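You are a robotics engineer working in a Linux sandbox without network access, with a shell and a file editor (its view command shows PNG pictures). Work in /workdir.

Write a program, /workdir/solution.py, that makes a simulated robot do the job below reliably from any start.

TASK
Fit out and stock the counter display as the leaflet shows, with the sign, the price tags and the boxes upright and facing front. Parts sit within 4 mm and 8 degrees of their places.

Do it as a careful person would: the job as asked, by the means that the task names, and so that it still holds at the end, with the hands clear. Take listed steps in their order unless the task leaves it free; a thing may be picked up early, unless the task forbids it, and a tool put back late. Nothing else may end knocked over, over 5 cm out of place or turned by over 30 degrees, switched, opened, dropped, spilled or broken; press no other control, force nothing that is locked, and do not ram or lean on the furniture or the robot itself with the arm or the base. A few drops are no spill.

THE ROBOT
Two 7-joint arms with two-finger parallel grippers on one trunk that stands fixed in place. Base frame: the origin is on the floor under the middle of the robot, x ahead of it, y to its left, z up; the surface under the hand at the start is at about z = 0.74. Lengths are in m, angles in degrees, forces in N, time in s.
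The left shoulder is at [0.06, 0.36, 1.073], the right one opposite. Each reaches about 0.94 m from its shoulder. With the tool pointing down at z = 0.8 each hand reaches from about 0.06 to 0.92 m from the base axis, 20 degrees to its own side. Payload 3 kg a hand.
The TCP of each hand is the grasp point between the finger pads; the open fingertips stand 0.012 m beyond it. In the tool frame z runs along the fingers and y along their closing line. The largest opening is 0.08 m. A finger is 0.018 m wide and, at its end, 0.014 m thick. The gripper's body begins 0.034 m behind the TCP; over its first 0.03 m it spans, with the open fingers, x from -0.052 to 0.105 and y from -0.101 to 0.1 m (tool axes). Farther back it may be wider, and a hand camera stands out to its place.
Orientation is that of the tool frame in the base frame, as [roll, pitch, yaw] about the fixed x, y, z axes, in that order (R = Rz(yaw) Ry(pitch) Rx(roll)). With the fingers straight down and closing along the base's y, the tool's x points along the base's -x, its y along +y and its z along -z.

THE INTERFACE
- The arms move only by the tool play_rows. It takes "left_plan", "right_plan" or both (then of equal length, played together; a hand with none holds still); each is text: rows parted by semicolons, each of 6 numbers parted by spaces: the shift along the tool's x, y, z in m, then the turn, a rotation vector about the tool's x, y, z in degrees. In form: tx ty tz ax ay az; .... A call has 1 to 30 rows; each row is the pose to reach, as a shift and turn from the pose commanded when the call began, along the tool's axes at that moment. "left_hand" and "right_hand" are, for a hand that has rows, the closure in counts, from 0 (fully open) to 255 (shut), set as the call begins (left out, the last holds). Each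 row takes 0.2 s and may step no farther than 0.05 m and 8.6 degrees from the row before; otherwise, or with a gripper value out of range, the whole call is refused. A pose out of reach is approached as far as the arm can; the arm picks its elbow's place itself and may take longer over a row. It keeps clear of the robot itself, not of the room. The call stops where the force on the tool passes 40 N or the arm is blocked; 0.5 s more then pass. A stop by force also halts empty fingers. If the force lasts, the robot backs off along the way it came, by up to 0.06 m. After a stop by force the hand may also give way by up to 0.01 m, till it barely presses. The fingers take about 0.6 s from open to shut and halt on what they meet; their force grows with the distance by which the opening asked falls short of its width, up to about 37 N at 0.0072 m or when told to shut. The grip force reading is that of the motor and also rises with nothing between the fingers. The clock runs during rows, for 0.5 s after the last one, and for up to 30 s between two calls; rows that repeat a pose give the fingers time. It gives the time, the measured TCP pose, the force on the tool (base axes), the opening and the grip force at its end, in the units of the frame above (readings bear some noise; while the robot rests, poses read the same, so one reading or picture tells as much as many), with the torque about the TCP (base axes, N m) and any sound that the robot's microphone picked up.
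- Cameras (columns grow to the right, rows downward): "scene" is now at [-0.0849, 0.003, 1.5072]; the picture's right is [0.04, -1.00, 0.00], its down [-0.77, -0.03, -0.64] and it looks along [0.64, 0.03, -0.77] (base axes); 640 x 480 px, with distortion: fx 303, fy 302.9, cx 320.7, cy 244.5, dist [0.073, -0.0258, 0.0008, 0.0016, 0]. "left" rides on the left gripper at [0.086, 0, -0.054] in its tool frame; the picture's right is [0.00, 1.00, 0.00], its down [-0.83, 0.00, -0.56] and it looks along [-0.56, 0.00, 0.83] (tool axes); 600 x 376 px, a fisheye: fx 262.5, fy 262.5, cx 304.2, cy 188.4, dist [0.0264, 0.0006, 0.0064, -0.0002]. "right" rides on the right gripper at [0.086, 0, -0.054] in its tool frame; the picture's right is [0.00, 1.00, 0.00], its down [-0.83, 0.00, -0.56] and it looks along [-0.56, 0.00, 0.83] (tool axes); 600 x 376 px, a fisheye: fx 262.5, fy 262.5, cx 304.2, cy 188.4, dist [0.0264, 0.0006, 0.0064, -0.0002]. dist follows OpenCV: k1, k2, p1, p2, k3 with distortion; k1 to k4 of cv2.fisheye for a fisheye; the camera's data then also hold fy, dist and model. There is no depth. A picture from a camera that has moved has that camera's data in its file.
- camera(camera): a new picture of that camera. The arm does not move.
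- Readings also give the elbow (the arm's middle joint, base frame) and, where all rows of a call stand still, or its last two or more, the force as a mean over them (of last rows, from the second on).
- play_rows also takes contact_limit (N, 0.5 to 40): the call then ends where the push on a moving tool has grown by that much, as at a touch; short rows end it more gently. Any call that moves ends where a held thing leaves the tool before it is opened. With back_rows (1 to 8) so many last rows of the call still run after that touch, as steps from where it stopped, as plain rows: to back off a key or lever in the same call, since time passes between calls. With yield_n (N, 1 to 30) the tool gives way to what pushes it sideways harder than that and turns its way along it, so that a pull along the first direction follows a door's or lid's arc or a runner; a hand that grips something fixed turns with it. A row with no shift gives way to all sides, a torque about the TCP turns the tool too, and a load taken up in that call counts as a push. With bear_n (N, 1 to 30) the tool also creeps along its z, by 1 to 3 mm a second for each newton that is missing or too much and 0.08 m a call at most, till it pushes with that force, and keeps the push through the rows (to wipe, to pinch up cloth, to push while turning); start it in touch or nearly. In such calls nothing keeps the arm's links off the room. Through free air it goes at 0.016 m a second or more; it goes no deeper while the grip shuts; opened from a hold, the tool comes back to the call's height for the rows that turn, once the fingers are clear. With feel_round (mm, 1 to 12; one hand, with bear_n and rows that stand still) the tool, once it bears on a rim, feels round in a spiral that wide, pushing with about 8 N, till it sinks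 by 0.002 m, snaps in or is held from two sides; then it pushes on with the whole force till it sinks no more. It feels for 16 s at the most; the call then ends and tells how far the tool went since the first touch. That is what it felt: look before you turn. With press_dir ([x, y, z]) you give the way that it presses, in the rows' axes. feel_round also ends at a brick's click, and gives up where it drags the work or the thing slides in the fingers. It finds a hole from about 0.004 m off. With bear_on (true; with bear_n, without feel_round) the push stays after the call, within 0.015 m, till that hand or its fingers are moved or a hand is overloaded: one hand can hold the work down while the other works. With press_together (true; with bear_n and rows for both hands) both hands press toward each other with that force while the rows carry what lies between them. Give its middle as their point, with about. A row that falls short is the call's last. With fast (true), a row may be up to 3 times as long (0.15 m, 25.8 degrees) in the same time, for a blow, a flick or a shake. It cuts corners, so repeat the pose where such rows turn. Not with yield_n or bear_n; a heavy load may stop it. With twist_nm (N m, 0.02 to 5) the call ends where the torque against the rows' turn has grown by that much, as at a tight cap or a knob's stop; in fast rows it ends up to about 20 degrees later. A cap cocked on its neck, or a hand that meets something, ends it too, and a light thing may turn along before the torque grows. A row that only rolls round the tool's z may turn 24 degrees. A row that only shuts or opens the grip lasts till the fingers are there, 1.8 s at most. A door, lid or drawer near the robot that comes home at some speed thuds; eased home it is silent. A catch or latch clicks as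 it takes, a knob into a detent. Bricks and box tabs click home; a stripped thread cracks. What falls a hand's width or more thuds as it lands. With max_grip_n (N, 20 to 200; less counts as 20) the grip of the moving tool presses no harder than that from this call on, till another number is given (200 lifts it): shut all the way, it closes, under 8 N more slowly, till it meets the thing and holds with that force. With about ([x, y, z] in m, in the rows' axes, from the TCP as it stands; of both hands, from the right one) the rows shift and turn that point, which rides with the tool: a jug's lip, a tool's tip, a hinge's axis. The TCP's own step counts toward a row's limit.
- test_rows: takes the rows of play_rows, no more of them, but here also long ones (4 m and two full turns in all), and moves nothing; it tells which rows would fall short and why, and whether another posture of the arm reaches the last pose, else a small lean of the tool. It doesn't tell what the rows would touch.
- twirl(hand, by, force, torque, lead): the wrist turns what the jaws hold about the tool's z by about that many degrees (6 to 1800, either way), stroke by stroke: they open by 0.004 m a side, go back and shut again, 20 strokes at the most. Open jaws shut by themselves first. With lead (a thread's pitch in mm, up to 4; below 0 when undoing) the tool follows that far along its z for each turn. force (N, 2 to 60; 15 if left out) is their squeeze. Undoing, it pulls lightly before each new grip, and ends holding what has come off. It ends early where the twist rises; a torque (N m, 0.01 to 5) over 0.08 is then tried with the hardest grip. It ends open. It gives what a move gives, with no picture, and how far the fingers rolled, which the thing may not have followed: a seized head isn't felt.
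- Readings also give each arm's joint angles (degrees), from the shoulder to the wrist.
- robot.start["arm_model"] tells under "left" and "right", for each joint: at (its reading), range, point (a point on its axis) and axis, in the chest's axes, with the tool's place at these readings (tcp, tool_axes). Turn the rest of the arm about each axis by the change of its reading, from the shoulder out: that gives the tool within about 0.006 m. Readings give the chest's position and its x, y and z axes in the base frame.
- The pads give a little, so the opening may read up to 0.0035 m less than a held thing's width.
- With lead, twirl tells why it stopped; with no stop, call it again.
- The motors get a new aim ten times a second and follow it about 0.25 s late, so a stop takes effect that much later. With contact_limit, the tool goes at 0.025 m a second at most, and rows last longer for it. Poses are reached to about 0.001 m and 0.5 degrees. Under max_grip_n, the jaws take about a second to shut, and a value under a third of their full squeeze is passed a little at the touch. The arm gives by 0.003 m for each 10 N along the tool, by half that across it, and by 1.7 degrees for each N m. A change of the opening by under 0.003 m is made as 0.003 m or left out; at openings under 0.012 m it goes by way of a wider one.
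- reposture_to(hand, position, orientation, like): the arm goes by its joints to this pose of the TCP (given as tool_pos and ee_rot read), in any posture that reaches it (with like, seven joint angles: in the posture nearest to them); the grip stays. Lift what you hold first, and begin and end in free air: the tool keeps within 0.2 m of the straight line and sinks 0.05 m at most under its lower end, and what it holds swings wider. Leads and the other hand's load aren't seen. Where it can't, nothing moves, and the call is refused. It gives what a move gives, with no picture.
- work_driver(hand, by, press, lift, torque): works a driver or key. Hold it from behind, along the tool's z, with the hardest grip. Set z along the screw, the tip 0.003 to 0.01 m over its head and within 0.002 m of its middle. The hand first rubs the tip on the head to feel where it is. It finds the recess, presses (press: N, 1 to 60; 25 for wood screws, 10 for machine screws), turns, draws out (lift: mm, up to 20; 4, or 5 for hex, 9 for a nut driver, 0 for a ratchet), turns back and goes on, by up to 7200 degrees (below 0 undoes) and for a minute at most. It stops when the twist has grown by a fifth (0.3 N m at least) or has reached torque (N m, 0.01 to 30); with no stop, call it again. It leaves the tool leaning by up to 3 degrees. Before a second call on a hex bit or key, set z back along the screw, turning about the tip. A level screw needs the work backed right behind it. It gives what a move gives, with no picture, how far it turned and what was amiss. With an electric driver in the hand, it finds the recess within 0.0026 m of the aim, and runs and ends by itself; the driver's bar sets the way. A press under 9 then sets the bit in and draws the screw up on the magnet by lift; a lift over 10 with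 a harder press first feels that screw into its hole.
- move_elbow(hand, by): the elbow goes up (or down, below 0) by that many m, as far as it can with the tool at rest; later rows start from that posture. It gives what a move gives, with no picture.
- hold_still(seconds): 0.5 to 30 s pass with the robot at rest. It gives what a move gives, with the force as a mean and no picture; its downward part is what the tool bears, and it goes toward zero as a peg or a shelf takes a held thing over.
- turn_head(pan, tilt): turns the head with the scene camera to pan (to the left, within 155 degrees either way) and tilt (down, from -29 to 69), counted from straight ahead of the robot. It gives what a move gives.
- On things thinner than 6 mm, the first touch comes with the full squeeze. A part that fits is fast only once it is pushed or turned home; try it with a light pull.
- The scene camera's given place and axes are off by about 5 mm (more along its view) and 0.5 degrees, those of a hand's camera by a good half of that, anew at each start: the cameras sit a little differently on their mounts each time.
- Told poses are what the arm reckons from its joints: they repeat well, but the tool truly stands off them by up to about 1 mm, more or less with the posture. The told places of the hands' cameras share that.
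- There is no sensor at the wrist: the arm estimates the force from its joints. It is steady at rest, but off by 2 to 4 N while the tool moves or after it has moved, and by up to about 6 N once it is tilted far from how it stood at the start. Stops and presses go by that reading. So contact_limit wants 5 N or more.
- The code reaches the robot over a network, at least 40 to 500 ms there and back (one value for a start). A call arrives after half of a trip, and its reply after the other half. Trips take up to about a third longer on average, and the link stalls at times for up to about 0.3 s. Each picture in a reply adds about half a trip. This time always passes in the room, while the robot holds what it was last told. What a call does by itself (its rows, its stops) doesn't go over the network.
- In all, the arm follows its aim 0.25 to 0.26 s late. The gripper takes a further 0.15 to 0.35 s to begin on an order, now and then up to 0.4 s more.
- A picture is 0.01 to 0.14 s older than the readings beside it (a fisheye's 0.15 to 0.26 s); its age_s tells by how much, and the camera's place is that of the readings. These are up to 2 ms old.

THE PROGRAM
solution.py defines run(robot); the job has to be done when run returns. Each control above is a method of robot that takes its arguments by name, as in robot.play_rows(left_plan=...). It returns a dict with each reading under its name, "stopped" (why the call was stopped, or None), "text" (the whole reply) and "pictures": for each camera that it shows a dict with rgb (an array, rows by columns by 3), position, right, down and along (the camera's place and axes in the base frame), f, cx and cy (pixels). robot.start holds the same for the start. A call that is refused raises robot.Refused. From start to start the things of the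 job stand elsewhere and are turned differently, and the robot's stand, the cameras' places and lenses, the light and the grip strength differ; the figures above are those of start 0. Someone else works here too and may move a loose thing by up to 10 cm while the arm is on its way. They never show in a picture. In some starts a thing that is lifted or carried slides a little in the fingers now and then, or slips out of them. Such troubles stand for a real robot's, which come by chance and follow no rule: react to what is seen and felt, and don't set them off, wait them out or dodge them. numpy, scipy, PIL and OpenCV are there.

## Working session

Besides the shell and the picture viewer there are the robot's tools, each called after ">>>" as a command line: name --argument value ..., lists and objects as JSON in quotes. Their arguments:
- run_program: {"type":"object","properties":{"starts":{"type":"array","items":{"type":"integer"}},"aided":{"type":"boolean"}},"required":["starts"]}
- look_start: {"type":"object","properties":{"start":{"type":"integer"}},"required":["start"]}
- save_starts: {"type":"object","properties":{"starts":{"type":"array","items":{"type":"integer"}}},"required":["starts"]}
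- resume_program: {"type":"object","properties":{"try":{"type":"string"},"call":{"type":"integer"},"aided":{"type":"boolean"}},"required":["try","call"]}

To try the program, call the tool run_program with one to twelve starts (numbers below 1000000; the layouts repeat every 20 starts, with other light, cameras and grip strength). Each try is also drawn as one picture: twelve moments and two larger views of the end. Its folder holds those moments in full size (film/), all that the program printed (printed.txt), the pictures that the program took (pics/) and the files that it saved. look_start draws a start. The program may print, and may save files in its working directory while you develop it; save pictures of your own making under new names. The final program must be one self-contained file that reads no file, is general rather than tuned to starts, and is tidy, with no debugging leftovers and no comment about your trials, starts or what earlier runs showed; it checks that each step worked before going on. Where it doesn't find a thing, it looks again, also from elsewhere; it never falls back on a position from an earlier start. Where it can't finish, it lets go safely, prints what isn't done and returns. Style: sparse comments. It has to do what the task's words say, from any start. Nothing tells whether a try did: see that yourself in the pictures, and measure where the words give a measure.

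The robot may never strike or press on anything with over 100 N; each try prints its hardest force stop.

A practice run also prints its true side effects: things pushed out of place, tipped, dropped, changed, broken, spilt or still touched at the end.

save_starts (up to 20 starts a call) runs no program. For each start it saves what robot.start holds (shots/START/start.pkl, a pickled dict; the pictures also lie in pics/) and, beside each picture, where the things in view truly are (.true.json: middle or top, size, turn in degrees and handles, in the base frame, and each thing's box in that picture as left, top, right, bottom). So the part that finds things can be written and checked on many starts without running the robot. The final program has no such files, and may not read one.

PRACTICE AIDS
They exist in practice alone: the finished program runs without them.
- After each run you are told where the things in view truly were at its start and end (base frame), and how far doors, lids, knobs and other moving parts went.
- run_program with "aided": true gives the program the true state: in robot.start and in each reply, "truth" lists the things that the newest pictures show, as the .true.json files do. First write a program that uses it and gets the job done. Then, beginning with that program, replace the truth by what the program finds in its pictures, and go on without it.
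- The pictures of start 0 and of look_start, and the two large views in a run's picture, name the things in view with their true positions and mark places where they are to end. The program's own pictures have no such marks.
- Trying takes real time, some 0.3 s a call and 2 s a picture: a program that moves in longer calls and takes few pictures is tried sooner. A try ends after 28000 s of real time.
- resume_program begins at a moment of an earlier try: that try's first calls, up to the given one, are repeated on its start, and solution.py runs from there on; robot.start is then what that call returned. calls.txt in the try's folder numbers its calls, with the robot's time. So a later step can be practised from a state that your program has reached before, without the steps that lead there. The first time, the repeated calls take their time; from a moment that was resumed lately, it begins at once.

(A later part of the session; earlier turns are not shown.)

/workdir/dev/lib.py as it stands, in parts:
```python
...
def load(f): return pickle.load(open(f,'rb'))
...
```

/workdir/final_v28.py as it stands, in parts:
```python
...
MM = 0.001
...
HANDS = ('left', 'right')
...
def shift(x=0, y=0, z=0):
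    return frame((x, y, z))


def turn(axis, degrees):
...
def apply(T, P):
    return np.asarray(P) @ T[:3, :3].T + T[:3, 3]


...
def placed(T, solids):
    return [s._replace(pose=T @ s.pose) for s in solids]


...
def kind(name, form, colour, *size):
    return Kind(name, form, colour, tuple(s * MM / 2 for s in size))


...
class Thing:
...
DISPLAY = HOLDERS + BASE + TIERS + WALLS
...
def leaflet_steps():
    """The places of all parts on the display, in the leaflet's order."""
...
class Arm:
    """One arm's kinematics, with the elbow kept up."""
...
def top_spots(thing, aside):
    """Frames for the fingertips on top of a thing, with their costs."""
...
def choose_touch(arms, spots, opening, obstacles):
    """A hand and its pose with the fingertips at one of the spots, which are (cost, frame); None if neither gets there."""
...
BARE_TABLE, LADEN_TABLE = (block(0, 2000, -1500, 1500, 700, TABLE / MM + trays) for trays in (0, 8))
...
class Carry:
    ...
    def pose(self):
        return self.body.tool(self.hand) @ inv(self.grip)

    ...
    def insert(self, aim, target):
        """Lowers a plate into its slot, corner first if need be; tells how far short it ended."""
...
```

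```bash
cd /workdir; ls; grep -n "def " src/p6_job.py; grep -n "def push_in" -A62 src/p6_job.py src/p5_room.py src/p4_body.py | head -120
```

```text
build.sh
data
dev
final_v27.py
final_v28.py
pics
runs
shots
solution.py
src
src_v12
src_v15
src_v16
src_v17
src_v18
src_v18b
src_v19
src_v20
src_v21
src_v22
src_v23
src_v24
src_v25
src_v26
src_v27
src_v28
src_v28a
start0
tmp
21:def withdrawn(tool, distance):
29:    def __init__(self, room, grasp):
43:    def held(self):
47:    def pose(self):
50:    def solids(self):
53:    def check(self):
57:    def check_width(self):
61:    def headroom(self, tool):
66:    def rise(self):
71:    def bring(self, tool):
79:    def watch(self):
93:    def locate(self, view):
103:    def show(self, tool):
111:    def sight(self, target):
129:    def hover(self, target, height):
132:    def lower(self, target, height, limit=7):
140:    def hook(self, aim, rim):
150:    def insert(self, aim, target):
167:    def deliver(self, target):
185:    def let_go(self, opening):
190:    def put_back(self):
204:    def __init__(self, room, grasp):
208:    def check(self):
211:    def locate(self, view):
224:    def examine(self):
235:    def pass_on(self, relay):
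260:    def stand_up(self, goals):
277:    def let_go(self, _):
280:    def put_back(self):
290:    def __init__(self, robot):
296:    def spare(self, kind):
299:    def stock(self, kind):
306:    def stopovers(self, thing):
321:    def plan(self, place):
346:    def approach(self, place):
375:    def move(self, place):
414:    def drag(self, thing, move, aside=0):
435:    def pull_clear(self, plate):
450:    def make_room(self, kind):
470:    def straighten(self, box, place):
484:    def push_in(self, roll, place):
506:    def inspect(self, place):
522:    def sort_out(self, kind, setback):
532:    def fulfil(self, place):
554:    def work(self):
567:def run(robot):
src/p6_job.py:484:    def push_in(self, roll, place):
src/p6_job.py-485-        """Pushes a roll that lies too far out along its cradle; tells whether that could be tried."""
src/p6_job.py-486-        room, body = self.room, self.body
src/p6_job.py-487-        outward = room.display @ place.pose @ turn('z', 180 * (place.pose[0, 3] < 0))
src/p6_job.py-488-        excess = apply(inv(outward), roll.pose[:3, 3])[0]
src/p6_job.py-489-        spot = outward @ shift(roll.kind.half[0] + 14 * MM, 0, 11.5 * MM)
src/p6_job.py-490-        push = 'top' not in place.name and excess > 2 * MM and choose_touch(body.arms, [(0, spot)], 0, room.obstacles(roll))
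src/p6_job.py-491-        if not push:
src/p6_job.py-492-            return False
src/p6_job.py-493-        hand, tool = push
src/p6_job.py-494-        start = shift(*outward[:3, 0] * (excess + 5 * MM)) @ tool
src/p6_job.py-495-        dev('note', room, 'PUSH', hand, excess / MM)  #DEV
src/p6_job.py-496-        body.grip(hand, 0)
src/p6_job.py-497-        room.go(hand, raised(start, 25 * MM))
src/p6_job.py-498-        body.settle(hand, raised(start, 25 * MM))
src/p6_job.py-499-        if body.feel(hand, start, 7) < 2 * MM:
src/p6_job.py-500-            body.feel(hand, tool, 10, 1.5 * MM)
src/p6_job.py-501-            body.line(hand, start)
src/p6_job.py-502-            roll.pose = shift(*outward[:3, 0] * -excess) @ roll.pose
src/p6_job.py-503-        body.line(hand, raised(start, 30 * MM))
src/p6_job.py-504-        return True
src/p6_job.py-505-
src/p6_job.py-506-    def inspect(self, place):
src/p6_job.py-507-        """Takes a close look at this place; tells what thing is in it and by about how many mm it is off."""
src/p6_job.py-508-        seat, kind = self.room.display @ place.pose, place.kind
src/p6_job.py-509-        for thing in self.spare(kind):
src/p6_job.py-510-            if overlap(thing, Thing(kind, seat)):
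src/p6_job.py-511-                if not self.room.confirm(thing, *self.outlooks.get(place.name, (HANDS, 0))):
src/p6_job.py-512-                    raise Setback('it is not where it was put')
src/p6_job.py-513-                ways = [thing.pose @ turn('z', flip) for flip in flips(kind)]
src/p6_job.py-514-                thing.pose = max(ways, key=lambda T: T[:3, 0] @ seat[:3, 0])
src/p6_job.py-515-                error = offset(seat, thing.pose)
src/p6_job.py-516-                dev('note', self.room, 'off', fmt(error / UN), vs_truth(kind, seat))  #DEV
src/p6_job.py-517-                play = PLAY[kind.form] * MM
src/p6_job.py-518-                error[:3] -= error[:3].clip(-play, play)
src/p6_job.py-519-                return thing, max(norm(error[:3]) / MM, 0.6 * norm(error[3:]) / DEG, abs(thing.overturned))
src/p6_job.py-520-        return None, np.inf
src/p6_job.py-521-
src/p6_job.py-522-    def sort_out(self, kind, setback):
src/p6_job.py-523-        """Finds out how things stand after a setback, and parts things that lie too close together."""
src/p6_job.py-524-        if isinstance(setback, DisplayMoved):
src/p6_job.py-525-            self.room.find_display()
src/p6_job.py-526-        self.room.review(self.stock(kind))
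src/p6_job.py-527-        with suppress(Setback):
src/p6_job.py-528-            for _ in range(3):
src/p6_job.py-529-                if not self.make_room(kind):
src/p6_job.py-530-                    break
src/p6_job.py-531-
src/p6_job.py-532-    def fulfil(self, place):
src/p6_job.py-533-        """Sees to it that the place is well filled, asking a little less of later attempts."""
src/p6_job.py-534-        self.done.pop(place.name, None)
src/p6_job.py-535-        self.failed, touches = [], [3.0, 2.7, 2.4] * (place.kind.form != 'plate')
src/p6_job.py-536-        touch_up = self.straighten if place.kind == BOX else self.push_in
src/p6_job.py-537-        for tolerance in (3.2, 3.2, 3.2, 3.2, 4, 4, 4, 4, 4, 8):
src/p6_job.py-538-            try:
src/p6_job.py-539-                thing, error = self.inspect(place)
src/p6_job.py-540-                if touches and touches[-1] < error < 18 and touch_up(thing, place):
src/p6_job.py-541-                    touches.pop()
src/p6_job.py-542-                elif error > tolerance:
src/p6_job.py-543-                    self.move(place)
src/p6_job.py-544-                else:
src/p6_job.py-545-                    self.done[place.name], self.errors[place.name] = thing, error
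src/p6_job.py-546-                    return
```

```bash
cd /workdir; sed -n 100,200p src/p6_job.py; sed -n 410,484p src/p6_job.py; sed -n 546,590p src/p6_job.py; grep -n "def choose_touch" -A28 src/p3_plan.py; ls -d runs/062*; grep -n "red roll, front" -A70 runs/062*348*/log.txt | head -130 | cut -c1-200
```

```text
            self.grip = inv(fit.pose) @ self.body.tool(self.hand)
            self.first_grip, self.first_view = self.grip, self.body.look(self.hand)

    def show(self, tool):
        """Holds the thing up at this pose for the other hand's camera."""
        looker = other(self.hand)
        self.bring(tool)
        self.body.travel(looker, PEER[looker], self.room.obstacles(self.thing) + self.solids())
        self.locate(self.body.look(looker))
        self.room.park(looker)

    def sight(self, target):
        """The target as a new picture shows it, if it lies on the display."""
        room = self.room
        if not room.on_display(target):
            return target
        view = self.watch()
        ends = apply(target, np.outer((-1, 1), [self.kind.half[0], 0, 0]) - [0, 0, self.kind.half[2]])
        blockers = [t.solid for t in room.things if t is not self.thing]
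        blockers.append(Solid(self.pose, np.array(self.kind.half) + 2 * MM))
        fit = fit_display(view, room.display, blockers, ends[(ends @ view.tool[:3, 0]).argmax()])
        dev('sight', room, fit)  #DEV
        if fit.support < 0.3:
            if room.steady:
                return target
            raise DisplayMoved('the display is not where it was')
        room.display = room.display @ nudge(offset(room.display, fit.pose) * [0.1, 0.1, 0, 0, 0, 0.1])
        return blend(target, fit.pose @ inv(self.display) @ target, 1 if self.kind.form == 'plate' else 0.6)

    def hover(self, target, height):
        self.body.settle(self.hand, raised(target @ self.grip, height))

    def lower(self, target, height, limit=7):
        """Creeps down till the thing is so high over target; tells how far short a touch stopped it."""
        stride = 2.5 * MM if self.kind.form == 'plate' else 4 * MM
        short = self.body.feel(self.hand, raised(target @ self.grip, height), limit, stride)
        dev('down', self.room, self.hand, self.thing, short)  #DEV
        self.check()
        return short

    def hook(self, aim, rim):
        """Dips one corner of a plate into the slot, slides it to the slot's end and levels it; tells whether it dipped."""
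        dip = tipped(self.kind, 1, 3.5 * MM / self.kind.half[0] / DEG)
        self.lower(aim @ shift(-3.5 * MM) @ dip, rim + 4 * MM, 10)
        if self.lower(aim @ shift(-3.5 * MM) @ dip, rim - 5 * MM, 10) > 3 * MM:
            return False
        self.lower(aim @ shift(2 * MM) @ dip, rim - 5 * MM, 10)
        self.lower(aim @ shift(2 * MM), rim - 6 * MM, 10)
        return True

    def insert(self, aim, target):
        """Lowers a plate into its slot, corner first if need be; tells how far short it ended."""
        rim = self.clear - 20 * MM
        if self.lower(aim, rim + 6 * MM) > 3 * MM:
            return self.clear
        for straight in [False] if self.kind == SIGN else [True, False, False, False]:
            aim, short = self.sight(target) @ (np.eye(4) if straight else next(self.dithers)), rim
            self.hover(aim, rim + 6 * MM)
            if straight or self.hook(aim, rim):
                short = self.lower(aim, -2 * MM, 10)
                if short > 4.5 * MM:
                    short = self.lower(aim, -2 * MM, 18)
            if not rim - 3 * MM < short < rim + 4.5 * MM:
                break
            self.body.line(self.hand, raised(self.body.tool(self.hand), 8 * MM))
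        return short

    def deliver(self, target):
        """Takes the thing from where it is to target; if it won't go down there, looks at the grip and tries again."""
        self.check_width()
        for attempt in range(3):
            self.rise()
            if attempt:
                self.show(SHOW[self.hand])
            elif self.kind.form != 'plate':
                self.watch()
            height = self.headroom(target @ self.grip)
            self.bring(raised(target @ self.grip, height))
            aim = self.sight(target)
            self.hover(aim, height)
            short = self.insert(aim, target) if self.kind.form == 'plate' else self.lower(aim, -0.5 * MM)
            if short < (12 if attempt else 6) * MM:
                return
        raise Setback('it does not go into its place')

    def let_go(self, opening):
        self.body.grip(self.hand, opening)
        dev('open', self.room, self.hand, self.thing)  #DEV
        self.body.line(self.hand, withdrawn(self.body.tool(self.hand), 35 * MM), stride=0.008)

    def put_back(self):
        """Returns the thing to where it came from, or else sets it down where it is."""
        try:
            if differ(self.pose, self.thing.pose, 2, 10):
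                self.deliver(self.thing.pose)
        except Setback:
            self.body.feel(self.hand, raised(self.body.tool(self.hand), footing(self.kind) - self.pose[2, 3]), 12)
        finally:
            self.let_go(self.grasp.wide)


        thing.pose, thing.overturned, thing.fallen = goal @ turn('x', thing.overturned), 0, False
        self.outlooks[place.name] = [carry.hand], twist(body.tool(carry.hand))
        carry.let_go(grasp.slack)

    def drag(self, thing, move, aside=0):
        """Presses on a thing with the fingertips and makes this move with them; tells whether that could be done."""
        room, body, span = self.room, self.body, 0 if thing.fallen else 60 * MM
        press = choose_touch(body.arms, top_spots(thing, aside), span, room.obstacles(thing))
        if not press:
            return False
        hand, tool = press
        body.grip(hand, span)
        room.go(hand, raised(tool, 25 * MM))
        body.settle(hand, raised(tool, 25 * MM))
        down = body.feel(hand, raised(tool, -4 * MM), 6) < 14 * MM
        if down:
            goal = move @ body.tool(hand)
            body.play(hand, [body.tool(hand)], bear_n=8)
            for _ in range(2):
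                goal[2, 3] = body.tool(hand)[2, 3]
                if body.play(hand, paced([body.tool(hand), goal], 2 * MM, 1.5 * DEG), bear_n=8) and thing.fallen:
                    break
        body.line(hand, raised(body.tool(hand), 30 * MM))
        return down

    def pull_clear(self, plate):
        """Drags a fallen plate to where the fingers have more room."""
        obstacles, options = self.room.obstacles(plate), []
        for yaw, distance in product(range(0, 360, 90), (30 * MM, 65 * MM)):
            way = (self.room.display @ turn('z', yaw))[:3, 0] * distance
            path = np.array([shift(*way * t) @ plate.pose for t in np.linspace(0, 1, 7)])
            gaps = clearance(raised(path, 2 * MM), [Solid(np.eye(4), np.array(plate.kind.half))], obstacles)
            inland = way[0] > -15 * MM or any(path[-1, 0, 3] > slot.pose[0, 3] + 40 * MM for slot in self.room.rack)
            if inland and gaps.min() > min(gaps[0], 0) - 1.5 * MM:
                pinches = search_pinches(self.body.arms, Thing(plate.kind, path[-1]), obstacles, [])
                options.append((min(pinch.cost for pinch in pinches) + 30 * distance, *way))
        dev('note', self.room, 'PULL', str(np.round(sorted(options), 3).tolist()))  #DEV
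        if options and self.drag(plate, shift(*min(options)[1:])):
            plate.pose = shift(*min(options)[1:]) @ plate.pose

    def make_room(self, kind):
        """Rolls or drags a loose thing away from a neighbour that leaves the fingers no room; tells whether it did."""
        room, core = self.room, [Solid(np.eye(4), np.array(kind.half) * [0.8, 1, 1])]
        loose = [t for t in self.spare(kind) if kind.form != 'plate' and not room.on_display(t.pose) and not t.on_end]
        row, options = [t.pose[:3, 3] for t in loose + self.emptied if t.kind == kind], []
        for thing, step in product(loose, (-12 * MM, 12 * MM)):
            poses = np.array([thing.pose, level(thing.pose) @ shift(y=step)])
            gap, new_gap = clearance(poses, core, [t.solid for t in room.things if t is not thing])
            if gap < 20 * MM and new_gap > gap + 6 * MM:
                options.append((norm(poses[1, :3, 3] - np.mean(row, 0)), thing, step, poses[1]))
        if not options:
            return False
        _, thing, step, goal = min(options, key=lambda option: option[0])
        rolls = kind.form == 'roll'  # then it goes half as far as the fingertips
        dev('note', room, 'MAKEROOM', step / MM, vs_truth(kind, thing.pose))  #DEV
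        if not self.drag(thing, shift(*goal[:3, 1] * step * (1 + rolls)), -step / 2 * rolls):
            return False
        thing.pose = goal
        return room.confirm(thing, HANDS, 0)

    def straighten(self, box, place):
        """Drags a box to its place; tells whether that could be done."""
        foot = shift(z=-BOX.half[2])
        here, there = level(box.pose @ foot), level(self.room.display @ place.pose @ foot)
        way = offset(here, there) * [1, 1, 0, 1, 1, 1]
        if 'top' in place.name:  # lengthwise it would take the box under it along
            way[0] = 0
        dev('note', self.room, 'STRAIGHTEN', fmt(way / UN))  #DEV
        if not differ(np.eye(4), nudge(way), 1.6, 2) or not self.drag(box, here @ nudge(way) @ inv(here)):
            return False
        box.pose = here @ nudge(0.8 * way) @ inv(foot)
        box.pose[2, 3] = there[2, 3] + BOX.half[2]
        return True

    def push_in(self, roll, place):
                    return
            except Setback as setback:
                print(f'{place.name}: {setback}')
                dev('note', self.room, 'SETBACK', str(setback))  #DEV
                self.failed.append(self.way)
                self.sort_out(place.kind, setback)
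        raise Stuck(f'gave up on the {place.name}')

    def work(self):
        """Follows the leaflet. What may have been nudged is checked again before it is covered, or at the end."""
        self.room.survey()
        places = {place.name: place for place in self.steps}
        for place in self.steps:
            self.fulfil(place)
            if place.name == 'box, front':
                self.fulfil(places['box, back'])
        for place in self.steps[:-1]:
            if 'top' in place.name:
                self.fulfil(place)


def run(robot):
    job = Job(robot)
    try:
        job.work()
    except Exception as reason:
        log('STOPPING', traceback.format_exc())  #DEV
        print('Stopping:', reason)
    for hand in HANDS:
        with suppress(Setback):
            job.room.park(hand)
    left = [place.name for place in job.steps if place.name not in job.done or job.errors[place.name] > 4]
    print('Not done: ' + '; '.join(left) if left else 'The display is fitted out and stocked.')
348:def choose_touch(arms, spots, opening, obstacles):
349-    """A hand and its pose with the fingertips at one of the spots, which are (cost, frame); None if neither gets there."""
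350-    choices = list(product(spots, range(-24, 25, 8), (90, -90)))
351-    tools = np.array([T @ turn('x', roll) @ shift(z=12 * MM) @ turn('z', side) @ DOWN for (_, T), roll, side in choices])
352-    cost = np.array([cost + 0.1 * abs(roll) for (cost, _), roll, _ in choices])
353-    cost += tightness(clearance(tools, PALM + WRIST, obstacles), 14, 4)
354-    cost += tightness(clearance(tools, fingers(opening), obstacles), 4, 1)
355-    costs = {hand: cost + arm.strain(tools) for hand, arm in arms.items()}
356-    hand = min(costs, key=lambda hand: costs[hand].min())
357-    return (hand, tools[costs[hand].argmin()]) if costs[hand].min() < RULED_OUT else None
runs/062_start340
runs/062_start347
runs/062_start348
runs/062_start354
runs/062_start359
runs/062_start361
runs/062_start363
runs/062_start365
runs/062_start376
runs/062_start400
runs/062_start408
runs/062_start411
273:red roll, front: r c4.2 s-55 cam-1 ln-2 rl17 rel[-4 11] t=1503
274-  pre p132 #685 sup0.91 [-1.3 -1.2 -0.1 0.0 -0.0 0.0] e1.00 
275-  near p133 #691 sup0.91 [0.1 0.5 -0.1 0.0 0.0 0.0] e0.88 
276-  gripped p134 #697 op41.8 F[0.6 -0.6 -0.5]  d[0.0 -0.0 0.0 0.0 0.0 -0.0]
277-  slide p135 #699 m0.97 [0.0 0.0 0.0]
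278-  watch p135 #699 op41.8 F[0.4 0.7 -2.7]  d[0.0 -0.0 0.0 0.0 0.0 -0.0]
279-  slide p136 #702 m0.86 [0.0 0.0 0.0]
280-  watch p136 #702 op41.8 F[0.8 -0.7 -1.5]  d[0.0 -0.0 0.0 0.0 0.0 -0.0]
281-  sight p136 #702 sup0.61/228 [3.0 -1.0 -0.4 -0.1]
282-  down p136 #706 short0.4 F[0.0 -0.6 -0.9]  q[19 61 8 66 11 46 24]
283-  post p137 #711 sup0.80 [3.2 -0.0 0.0 0.0 -0.3 -0.1] e0.41 
284-  again p138 #713 sup0.92 [4.3 0.0 0.3 -0.0 0.2 0.0] e0.96 
285-  note p138 #713 off [4.0 0.1 0.3 -0.0 0.2 0.0] 
286:red roll, front: r c12.8 s-57 cam-1 ln-3 rl21 rel[-6 9] t=1566
287-  post p139 #715 sup0.92 [0.4 -0.1 -0.1 0.0 0.0 0.0] e1.00 
288-  near p140 #721 sup0.90 [0.0 -0.3 -0.1 -0.0 -0.0 -0.0] e0.58 
289-  note p140 #723 SETBACK the fingers met something
290-  post p141 #726 sup0.92 [-0.0 0.4 -0.1 -0.0 -0.0 -0.0] e1.00 
291-  post p142 #728 sup0.93 [0.0 -0.4 -0.1 -0.0 -0.0 0.0] e1.00 
292-  note p142 #728 off [4.4 0.0 -0.1 -0.0 0.1 0.0] 
293-  note p142 #728 SETBACK no hand can take it there
294-  post p143 #730 sup0.93 [0.2 0.5 -0.1 -0.0 0.0 -0.1] e1.00 
295-  post p144 #732 sup0.94 [0.2 -0.4 -0.1 -0.0 -0.1 0.0] e1.00 
296-  note p144 #732 off [4.7 0.1 -0.3 -0.0 0.0 -0.0] 
297-  note p144 #732 SETBACK no hand can take it there
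298-  post p145 #734 sup0.93 [0.2 0.4 -0.1 -0.0 -0.1 0.0] e1.00 
299-  post p146 #736 sup0.92 [-0.2 -0.4 -0.1 -0.0 -0.0 0.0] e1.00 
300-  note p146 #736 off [4.6 0.1 -0.5 -0.0 -0.1 -0.0] 
301-  note p146 #736 SETBACK no hand can take it there
302-  post p147 #738 sup0.92 [0.1 0.3 -0.1 0.0 -0.0 -0.0] e1.00 
303-  post p148 #740 sup0.93 [0.0 -0.3 -0.1 -0.0 0.0 0.0] e1.00 
304-  note p148 #740 off [4.8 0.2 -0.7 -0.0 -0.1 -0.0] 
305-  note p148 #740 SETBACK no hand can take it there
306-  post p149 #742 sup0.94 [0.2 0.3 -0.1 -0.0 -0.0 -0.0] e1.00 
307-  post p150 #744 sup0.94 [0.1 -0.4 -0.1 -0.0 -0.1 0.0] e1.00 
308-  note p150 #744 off [5.2 0.1 -0.9 -0.0 -0.2 -0.0] 
309-  note p150 #744 SETBACK no hand can take it there
310-  post p151 #746 sup0.93 [-0.1 0.4 -0.1 0.0 -0.0 -0.0] e1.00 
311-  post p152 #748 sup0.96 [0.1 -0.4 -0.1 -0.0 -0.1 0.0] e1.00 
312-  note p152 #748 off [5.2 0.1 -1.0 -0.0 -0.3 -0.0] 
313-  note p152 #748 SETBACK no hand can take it there
314-  post p153 #750 sup0.93 [-0.2 0.5 -0.1 -0.0 -0.0 -0.0] e1.00 
315-  post p154 #752 sup0.94 [0.1 -0.7 -0.1 -0.0 -0.0 0.0] e1.00 
316-  note p154 #752 off [5.1 -0.1 -1.2 -0.0 -0.3 -0.0] 
317-  note p154 #752 SETBACK no hand can take it there
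318-  post p155 #754 sup0.92 [0.3 0.7 -0.1 -0.0 -0.1 -0.1] e1.00 
319-  post p156 #756 sup0.95 [-0.2 -0.6 -0.1 -0.0 -0.0 0.1] e1.00 
320-  note p156 #756 off [5.2 -0.1 -1.4 -0.0 -0.4 -0.0] 
321-silver roll, back: l c6.1 s-69 cam-1 ln2 rl34 rel[-9 11] t=1802
322-   #759 reposture_to right [-45.8, -35.0, 0.9, 140.3, 0.6, 74.8, -45.5]
323-   #760 hold_still right [-45.8, -35.0, 0.9, 140.3, 0.5, 74.8, -45.5]
324-   #763 reposture_to left [-14.4, -14.6, 0.5, 157.7, 0.2, 37.3, -189.2]
325-   #764 hold_still right [-45.7, -35.0, 0.9, 140.2, 0.5, 74.8, -45.5]
326-  pre p157 #765 sup0.94 [-1.5 0.6 -0.0 -0.0 -0.0 0.0] e0.77 true[2.1 0.4 0.2] y-0 t75
327-  near p158 #771 sup0.96 [-0.2 0.3 0.1 -0.0 0.0 -0.0] e0.79 true[2.3 0.1 0.2] y-0 t75
328-  gripped p159 #777 op45.6 F[1.1 -1.8 -0.1] true[1.9 -0.6 0.3] y-0 t75 d[0.0 -0.0 0.0 0.0 0.0 -0.0]
329-  slide p160 #779 m0.98 [0.0 0.0 0.0]
330-  watch p160 #779 op45.6 F[0.7 -1.1 -3.8] true[1.3 -0.5 -0.0] y-0 t75 d[0.0 -0.0 0.0 0.0 0.0 -0.0]
331-  slide p161 #782 m0.90 [0.0 0.0 0.0]
332-  watch p161 #782 op45.6 F[0.2 0.3 -2.5] true[-0.2 0.8 -0.2] y-0 t112 d[0.0 -0.0 0.0 0.0 0.0 -0.0]
333-  sight p161 #782 sup0.67/589 [0.5 0.6 0.0 -0.2]
334-  down p161 #786 short1.6 F[-0.9 3.1 2.4]  q[15 37 24 112 -51 63 65]
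335-   #790 reposture_to left [31.6, 23.1, 0.5, 105.9, -0.1, 51.3, 23.7]
336-   #791 hold_still right [-45.7, -35.0, 0.8, 140.2, 0.5, 74.8, -45.4]
337-  post p162 #793 sup0.94 [1.3 0.5 0.1 0.0 -0.2 -0.1] e0.72 true[-0.2 -1.1 0.2] y0 t87
338-  note p162 #793 off [1.3 0.4 0.1 0.0 -0.2 -0.1] true[1.1 -0.7 0.3] y0 t87
339-silver roll, front: l c3.6 s-53 cam-1 ln-0 rl19 rel[-3 8] t=1880
340-   #796 reposture_to left [-36.5, -4.0, -0.4, 146.0, -0.2, 38.0, -33.1]
341-   #797 hold_still right [-45.6, -35.0, 0.8, 140.2, 0.5, 74.8, -45.4]
342-  pre p163 #798 sup0.97 [0.0 -0.7 0.1 -0.0 -0.2 -0.1] e1.00 true[0.1 0.2 0.1] y-0 t90
343-  near p164 #804 sup0.93 [0.0 0.2 0.1 -0.0 0.0 0.0] e0.95 true[0.1 0.0 0.1] y-0 t90
344-  gripped p165 #810 op45.6 F[-0.4 -0.9 -0.8] true[0.1 0.2 0.2] y1 t90 d[0.0 0.0 0.0 -0.0 -0.0 -0.0]
345-  slide p166 #812 m0.99 [0.0 0.0 0.0]
346-  watch p166 #812 op45.6 F[-0.9 -1.6 -2.7] true[-0.1 0.3 0.4] y1 t90 d[0.0 0.0 0.0 -0.0 -0.0 -0.0]
347-  slide p167 #815 m0.94 [-0.1 0.0 0.1]
348-  watch p167 #815 op45.6 F[0.3 -0.4 -2.6] true[-0.4 -0.6 -0.4] y0 t70 d[0.0 0.0 0.0 -0.0 -0.0 -0.0]
349-  sight p167 #815 sup0.54/403 [-0.2 1.2 0.1 -0.1]
350-  down p167 #817 short0.6 F[-0.7 -0.4 -2.4]  q[9 41 32 107 -46 57 60]
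351-   #821 reposture_to left [31.4, 21.6, 0.7, 106.9, -0.5, 51.6, 24.4]
352-   #822 hold_still right [-45.6, -35.0, 0.8, 140.2, 0.5, 74.8, -45.4]
353-  post p168 #824 sup0.77 [-1.1 1.4 0.1 0.0 -0.2 -0.2] e0.82 true[-0.4 -0.1 0.2] y0 t84
354-  note p168 #824 off [-1.1 1.3 0.1 0.0 -0.2 -0.1] true[-1.4 1.2 0.3] y0 t84
355-red roll, top: r c2.8 s-34 cam-1 ln9 rl11 rel[0 6] t=1942
356-   #827 reposture_to left [-45.6, -35.1, 0.7, 140.3, 0.1, 74.6, -45.1]
```

```bash
cd /workdir; grep -n "def top_spots" -A14 src/p3_plan.py; grep -n "ROLL\b\|_ROLL =\|Kind(" src/p1_model.py | head -20; grep -n "def strain" -A22 src/p3_plan.py; grep -n "class Arm" -A25 src/p3_plan.py; head -12 runs/062_start348/log.txt | cut -c1-220; ls shots | head -30 | tr '\n' ' '; grep -n "def plan_of\|def steps\|def leaflet\|Place(" src/*.py; sed -n 288,296p src/p6_job.py; grep -n "class Body" -A22 src/p4_body.py
```

```text
338:def top_spots(thing, aside):
339-    """Frames for the fingertips on top of a thing, with their costs."""
340-    if not thing.fallen:
341-        return [(0.03 * abs(x), level(thing.pose) @ shift(x * MM, aside, thing.kind.half[2])) for x in range(-45, 46, 9)]
342-    ways = product(grid((-16, 0, 16), [0], (-12, 0, 12)), range(0, 360, 20), (0, 15, 30))
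343-    return [(100 * norm(p) + lean / 10,
344-             raised(frame(apply(thing.pose, p)), (4 + lean / 4) * MM) @ turn('z', yaw) @ turn('y', lean))
345-            for p, yaw, lean in ways]
346-
347-
348-def choose_touch(arms, spots, opening, obstacles):
349-    """A hand and its pose with the fingertips at one of the spots, which are (cost, frame); None if neither gets there."""
350-    choices = list(product(spots, range(-24, 25, 8), (90, -90)))
351-    tools = np.array([T @ turn('x', roll) @ shift(z=12 * MM) @ turn('z', side) @ DOWN for (_, T), roll, side in choices])
352-    cost = np.array([cost + 0.1 * abs(roll) for (cost, _), roll, _ in choices])
114:    return Kind(name, form, colour, tuple(s * MM / 2 for s in size))
70:    def strain(self, T):
71-        """A cost for postures near the end of the arm's reach, the end of a joint's travel or the other arm."""
72-        q, miss = self.solve(T)
73-        room = np.minimum(q - self.low, self.high - q)[:, [1, 4, 5, 6]].min(1) / DEG
74-        cost = 3 * ramp(q[:, 3] / DEG, 65, 36) ** 2 + 3 * ramp(room, 20, 0) ** 2 + 3 * ramp(abs(q[:, 4]) / DEG, 40, 130)
75-        apart = np.min([norm((T[:, :3, 3] - back * T[:, :3, 2] - self.neighbour)[:, :2], axis=1) for back in (0, 0.2)], 0)
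76-        cost += 3 * ramp(apart, 0.35, 0.27) + RULED_OUT * (apart < 0.27)
77-        cost += 7 * ramp(q[:, 3] / DEG, 45, 36) + ramp(q[:, 3] / DEG, 150, 168)
78-        return cost + (miss > 0.7 * MM) * (RULED_OUT + 2 * miss / MM)
79-
80-
81-FAN = np.array([[0, np.cos(a), np.sin(a)] for a in np.arange(9, 180, 9) * DEG])
82-
83-
84-def clearance(poses, solids, obstacles):
85-    """For each pose, a lower bound of the gap between unrotated solids carried at it and the obstacles."""
86-    centres, halves = np.array([s.pose[:3, 3] for s in solids]), np.array([s.half for s in solids])
87-    size = (norm(centres, axis=1) + norm(halves, axis=1)).max()
88-    gap = np.full(len(poses), 0.1)
89-    for obstacle in obstacles:
90-        T = inv(obstacle.pose) @ poses
91-        R = T[:, :3, :3]
92-        apart = abs(centres @ R.transpose(0, 2, 1) + T[:, None, :3, 3]) - halves @ abs(R).transpose(0, 2, 1)
7:class Arm:
8-    """One arm's kinematics, with the elbow kept up."""
9-
10-    def __init__(self, start, hand):
11-        model = start['arm_model'][hand]
12-        chest = frame(start['chest position'], np.array(start['chest axes']).T)
13-        self.points = apply(chest, model['point'])
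14-        self.axes = unit(np.array(model['axis']) @ chest[:3, :3].T)
15-        self.home = chest @ frame(model['tcp'], np.array(model['tool_axes']).T)
16-        self.zero = np.array(model['at']) * DEG
17-        self.low, self.high = (np.array(model['range']) + [6, -6]).T * DEG
18-        self.low[3] = 36 * DEG
19-        self.low[2] = self.high[2] = 0
20-        self.neighbour = apply(chest, start['arm_model'][other(hand)]['point'][0])
21-        self.squeeze = 30
22-
23-    def forward(self, q):
24-        T, points, axes = np.tile(np.eye(4), (len(q), 1, 1)), [], []
25-        for point, axis, angle in zip(self.points, self.axes, (q - self.zero).T):
26-            points.append(T[:, :3, :3] @ point + T[:, :3, 3])
27-            axes.append(T[:, :3, :3] @ axis)
28-            R = Rotation.from_rotvec(np.outer(angle, axis)).as_matrix()
29-            T = T @ frames(point - R @ point, R)
30-        return T @ self.home, np.stack(points, 1), np.stack(axes, 1)
31-
32-    def bearings(self, T):
   #2 reposture_to left [-46.0, -34.7, 0.8, 140.2, 0.4, 74.6, -45.5]
   #3 hold_still right [23.6, 3.9, 5.1, 122.5, -0.4, 53.6, 28.9]
   #5 reposture_to right [-45.9, -35.0, 0.8, 140.4, 0.3, 74.3, -45.4]
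   #6 hold_still right [-45.8, -34.7, 0.6, 140.1, 0.5, 74.7, -45.6]
   #10 reposture_to left [24.7, 13.9, 0.7, 94.8, 0.0, 71.6, 45.5]
   #11 hold_still right [-45.8, -34.7, 0.6, 140.1, 0.4, 74.7, -45.6]
   #20 reposture_to right [36.6, 33.0, 0.9, 65.8, -0.4, 81.1, 7.3]
   #21 hold_still right [36.6, 33.1, 0.9, 65.8, -0.5, 81.1, 7.3]
  calibrated p7 #26 0.74 [723.4 111.1 739.7] -8.1 ([0.723, 0.112, 0.797], -8.0)
   #32 reposture_to right [-45.9, -35.1, 0.6, 140.5, 0.6, 74.7, -45.5]
   #33 hold_still right [-45.8, -35.2, 0.6, 140.5, 0.5, 74.6, -45.4]
   #41 reposture_to right [56.1, 3.5, 5.4, 122.6, 0.1, 54.1, 61.5]
0 1 10 100 103 105 11 110 117 12 120 123 13 133 137 14 140 15 16 168 17 18 188 19 2 207 3 4 5 6 src/p1_model.py:182:def leaflet_steps():
src/p1_model.py:187:        steps.append(Place(name, kind, seat_pose(kind, x, y, foot) @ turn('z', yaw)))

class Job:
    def __init__(self, robot):
        self.steps, self.done, self.errors, self.emptied = leaflet_steps(), {}, {}, []
        self.failed, self.way, self.outlooks = [], None, {}
        self.body = Body(robot)
        self.room = Room(self.body, [place.kind for place in self.steps])

    def spare(self, kind):
27:class Body:
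28-    """The robot's controls in terms of poses."""
29-
30-    def __init__(self, robot):
31-        self.robot, self.reading = robot, robot.start
32-        self.arms = {hand: Arm(robot.start, hand) for hand in HANDS}
33-        self.mounts = {hand: np.eye(4) for hand in HANDS}
34-        self.biases = {hand: np.zeros(3) for hand in HANDS}
35-        self.whites = {}
36-        self.lenses = {hand: View(robot.start['pictures'][hand], hand=hand, opening=OPEN) for hand in HANDS}
37-
38-    def call(self, control, **arguments):
39-        try:
40-            self.reading = {**self.reading, **getattr(self.robot, control)(**arguments)}
41-        except self.robot.Refused as refusal:
42-            raise Setback(f'{control} was refused ({refusal})')
43-        return self.reading
44-
45-    def tool(self, hand):
46-        """The tool's pose, in agreement with the told place of its camera."""
47-        R = Rotation.from_euler('xyz', self.reading[hand + '_ee_rot'], degrees=True).as_matrix()
48-        return frame(self.reading[hand + '_tool_pos'] + self.biases[hand], R)
49-
```

```bash
cd /workdir; grep -n "calibrated\|display\|Display\|FINAL" runs/062_start348/log.txt | head | cut -c1-260; sed -n 182,215p src/p1_model.py; grep -n "def obstacles" -A14 src/p5_room.py; grep -n "class Room" -A16 src/p5_room.py; ls runs/062_start348; grep -n "def feel" -A22 src/p4_body.py
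```

```text
9:  calibrated p7 #26 0.74 [723.4 111.1 739.7] -8.1 ([0.723, 0.112, 0.797], -8.0)
396:FINAL 2 unseen; box, back [-1.4 -1.7 0.2]; box, front [-0.7 -1.7 0.2]
def leaflet_steps():
    """The places of all parts on the display, in the leaflet's order."""
    steps = []

    def add(name, kind, x, y, foot, yaw=0):
        steps.append(Place(name, kind, seat_pose(kind, x, y, foot) @ turn('z', yaw)))

    def pair(name, kind, x, tier, spread):
        add(name + ', back', kind, x, tier[0] + spread, tier[1])
        add(name + ', front', kind, x, tier[0] - spread, tier[1])

    def top_roll(kind, x, tier):
        add(kind.name + ', top', kind, x, tier[0], tier[1] + 34)

    add('upper divider', DIVIDER, 0, *UPPER, yaw=90)
    add('lower divider', DIVIDER, 0, *LOWER, yaw=90)
    add('sign', SIGN, 0, *SIGN_SLOT)
    for colour, x, row in (('yellow', -BAY, UPPER_TAGS), ('green', BAY, UPPER_TAGS),
                           ('white', -BAY, LOWER_TAGS), ('red', BAY, LOWER_TAGS)):
        add(colour + ' tag', TAGS[colour], x, *row)
    pair('box', BOX, -BAY, UPPER, 30.75)
    pair('top box', BOX, -BAY, (UPPER[0], UPPER[1] + 45), 30.75)
    pair(GREEN.name, GREEN, BAY, UPPER, 31)
    top_roll(GREEN, BAY, UPPER)
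    pair(RED.name, RED, BAY, LOWER, 31)
    pair(SILVER.name, SILVER, -BAY, LOWER, 31)
    top_roll(RED, BAY, LOWER)
    top_roll(SILVER, -BAY, LOWER)
    return steps


# ---------------------------------------------------------------- the hand

CAMERA = frame((0.086, 0, -0.054), np.array([[0, 1, 0], [-0.8264, 0, -0.563], [-0.563, 0, 0.8264]]).T)
30:    def obstacles(self, but=None):
31-        """All but this thing; round a fallen plate also the bare table, the rack and the rails."""
32-        solids = self.fixtures + [t.solid for t in self.things + self.glimpsed if t is not but]
33-        if but and but.fallen:
34-            return [BARE_TABLE, *solids, *self.rack, *placed(self.display, DISPLAY + RAILS)]
35-        return [LADEN_TABLE, *solids, *([] if self.display is None else placed(self.display, DISPLAY))]
36-
37-    def blockers(self, thing):
38-        return self.obstacles(thing) + (holder(thing) if thing.kind.form == 'plate' and not thing.fallen else [])
39-
40-    def missing(self, kind):
41-        return self.kit.count(kind) - sum(t.kind == kind for t in self.things)
42-
43-    def on_display(self, pose):
44-        return (abs(apply(inv(self.display), pose[:3, 3]))[:2] < BASE[0].half[:2]).all()
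21:class Room:
22-    """What is known of the things on the table, and the ways to find out more."""
23-
24-    def __init__(self, body, kit):
25-        self.body, self.kit = body, kit
26-        self.display, self.fixtures, self.rack, self.things = None, [ROOM_WALL], [], []
27-        self.glimpsed, self.dropped = [], {}
28-        self.steady = False  # whether the display has been doubted and found in its place
29-
30-    def obstacles(self, but=None):
31-        """All but this thing; round a fallen plate also the bare table, the rack and the rails."""
32-        solids = self.fixtures + [t.solid for t in self.things + self.glimpsed if t is not but]
33-        if but and but.fallen:
34-            return [BARE_TABLE, *solids, *self.rack, *placed(self.display, DISPLAY + RAILS)]
35-        return [LADEN_TABLE, *solids, *([] if self.display is None else placed(self.display, DISPLAY))]
36-
37-    def blockers(self, thing):
calls.txt
ev.pkl
film
film.png
log.txt
p001.pkl
p002.pkl
p003.pkl
p004.pkl
p005.pkl
p006.pkl
p007.pkl
p008.pkl
p009.pkl
p010.pkl
p011.pkl
p012.pkl
p013.pkl
p014.pkl
p015.pkl
p016.pkl
p017.pkl
p018.pkl
p019.pkl
p020.pkl
p021.pkl
p022.pkl
p023.pkl
p024.pkl
p025.pkl
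p026.pkl
p027.pkl
p028.pkl
p029.pkl
p030.pkl
p031.pkl
p032.pkl
p033.pkl
p034.pkl
p035.pkl
p036.pkl
p037.pkl
p038.pkl
p039.pkl
p040.pkl
p041.pkl
p042.pkl
p043.pkl
p044.pkl
p045.pkl
p046.pkl
p047.pkl
p048.pkl
p049.pkl
p050.pkl
p051.pkl
p052.pkl
p053.pkl
p054.pkl
p055.pkl
p056.pkl
p057.pkl
p058.pkl
p059.pkl
p060.pkl
p061.pkl
p062.pkl
p063.pkl
p064.pkl
p065.pkl
p066.pkl
p067.pkl
p068.pkl
p069.pkl
p070.pkl
p071.pkl
p072.pkl
p073.pkl
p074.pkl
p075.pkl
p076.pkl
p077.pkl
p078.pkl
p079.pkl
p080.pkl
p081.pkl
p082.pkl
p083.pkl
p084.pkl
p085.pkl
p086.pkl
p087.pkl
p088.pkl
p089.pkl
p090.pkl
p091.pkl
p092.pkl
p093.pkl
p094.pkl
p095.pkl
p096.pkl
p097.pkl
p098.pkl
p099.pkl
p100.pkl
p101.pkl
p102.pkl
p103.pkl
p104.pkl
p105.pkl
p106.pkl
p107.pkl
p108.pkl
p109.pkl
p110.pkl
p111.pkl
p112.pkl
p113.pkl
p114.pkl
p115.pkl
p116.pkl
p117.pkl
p118.pkl
p119.pkl
p120.pkl
p121.pkl
p122.pkl
p123.pkl
p124.pkl
p125.pkl
p126.pkl
p127.pkl
p128.pkl
p129.pkl
p130.pkl
p131.pkl
p132.pkl
p133.pkl
p134.pkl
p135.pkl
p136.pkl
p137.pkl
p138.pkl
p139.pkl
p140.pkl
p141.pkl
p142.pkl
p143.pkl
p144.pkl
p145.pkl
p146.pkl
p147.pkl
p148.pkl
p149.pkl
p150.pkl
p151.pkl
p152.pkl
p153.pkl
p154.pkl
p155.pkl
p156.pkl
p157.pkl
p158.pkl
p159.pkl
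p160.pkl
p161.pkl
p162.pkl
p163.pkl
p164.pkl
p165.pkl
p166.pkl
p167.pkl
p168.pkl
p169.pkl
p170.pkl
p171.pkl
p172.pkl
p173.pkl
p174.pkl
p175.pkl
p176.pkl
p177.pkl
p178.pkl
p179.pkl
p180.pkl
p181.pkl
p182.pkl
p183.pkl
p184.pkl
p185.pkl
p186.pkl
pics
printed.txt
solution.py
89:    def feel(self, hand, pose, limit, stride=2.5 * MM):
90-        """Creeps toward pose until a touch; tells how far short it stopped."""
91-        self.play(hand, paced([self.tool(hand), pose], stride), rest=1, contact_limit=limit)
92-        return norm(self.tool(hand)[:3, 3] - pose[:3, 3])
93-
94-    def grip(self, hand, opening):
95-        self.play(hand, [self.tool(hand)], opening, rest=5)
96-
97-    def reaches(self, hand, pose):
98-        return self.arms[hand].strain(pose[None])[0] < RULED_OUT
99-
100-    def route(self, hand, goal, obstacles, load):
101-        """A path to goal by way of the joints, no higher than the obstacles ask."""
102-        arm, start, best = self.arms[hand], self.tool(hand), None
103-        for height in (0, 0.9, 0.95, 1.0, 1.05, 1.1, 1.15, 1.2):
104-            ups = [raised(T, max(height - T[2, 3], 0)) for T in (start, goal)]
105-            stops = arm.solve(np.array([start, blend(start, ups[0], 0.5), *ups, blend(goal, ups[1], 0.5), goal]))[0]
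106-            q = np.concatenate([np.linspace(a, b, int(abs(b - a).max() / (2 * DEG)) + 2) for a, b in zip(stops, stops[1:])])
107-            path = arm.forward(q)[0]
108-            gap = clearance(path, hand_solids(self.opening(hand)), obstacles)
109-            if load:
110-                gap = np.minimum(gap, clearance(path @ load.pose, [load._replace(pose=np.eye(4))], obstacles))
111-            gone = np.cumsum(np.r_[0, norm(np.diff(path[:, :3, 3], axis=0), axis=1)])
```

```bash
cd /workdir; cat > tmp/chk_push.py <<'E'
import pickle,sys
sys.path.insert(0,'/workdir')
from final_v28 import *
import final_v28 as F
st=pickle.load(open('shots/188/start.pkl','rb'))
arms={h:Arm(st,h) for h in HANDS}
import glob
ev=pickle.load(open('runs/062_start348/ev.pkl','rb')) if 0 else None
steps=leaflet_steps()
for name,D in (('348',shift(.7234,.1111,.7397)@turn('z',-8.1)),):
  print(name, D[:3,3])
  for pl in steps:
    if pl.kind.form!='roll' or 'top' in pl.name: continue
    obst=[LADEN_TABLE,*placed(D,DISPLAY)]+[Thing(q.kind,D@q.pose).solid for q in steps[:steps.index(pl)]]
    outward=D@pl.pose@turn('z',180*(pl.pose[0,3]<0))
    spot=outward@shift(pl.kind.half[0]+14*MM,0,11.5*MM)
    r=[bool(choose_touch(arms,[(0,spot@turn('y',-l))],0,obst)) for l in (0,10,20,30)]
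    th=Thing(pl.kind,D@pl.pose)
    p=choose_touch(arms,top_spots(th,0),60*MM,obst)
    print(pl.name,np.round(pl.kind.half,4),np.round(th.pose[:3,3],3),r,p and (p[0],np.round(apply(inv(outward),p[1][:3,3])/MM),np.round((inv(outward)@p[1])[:3,2],2)))
E
python3 tmp/chk_push.py
```

```text
348 [0.7234 0.1111 0.7397]
green roll, back [0.0992 0.023  0.023 ] [0.85  0.2   0.847] [False, False, False, False] ('left', array([-18.,  -3.,  35.]), array([-0.  ,  0.28, -0.96]))
green roll, front [0.0992 0.023  0.023 ] [0.841 0.139 0.847] [False, False, False, False] ('left', array([-9.,  3., 35.]), array([-0.  , -0.28, -0.96]))
red roll, back [0.0992 0.023  0.023 ] [0.829 0.054 0.787] [False, False, False, False] ('right', array([-45.,  -5.,  34.]), array([-0.  ,  0.41, -0.91]))
red roll, front [0.0992 0.023  0.023 ] [ 0.82  -0.008  0.787] [False, False, False, False] ('right', array([-45.,  -2.,  35.]), array([-0.  ,  0.14, -0.99]))
silver roll, back [0.0992 0.023  0.023 ] [0.606 0.085 0.787] [True, True, False, False] ('right', array([ 0.,  3., 35.]), array([ 0.  , -0.28, -0.96]))
silver roll, front [0.0992 0.023  0.023 ] [0.597 0.024 0.787] [True, True, False, False] ('right', array([ 0.,  0., 35.]), array([ 0., -0., -1.]))
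```

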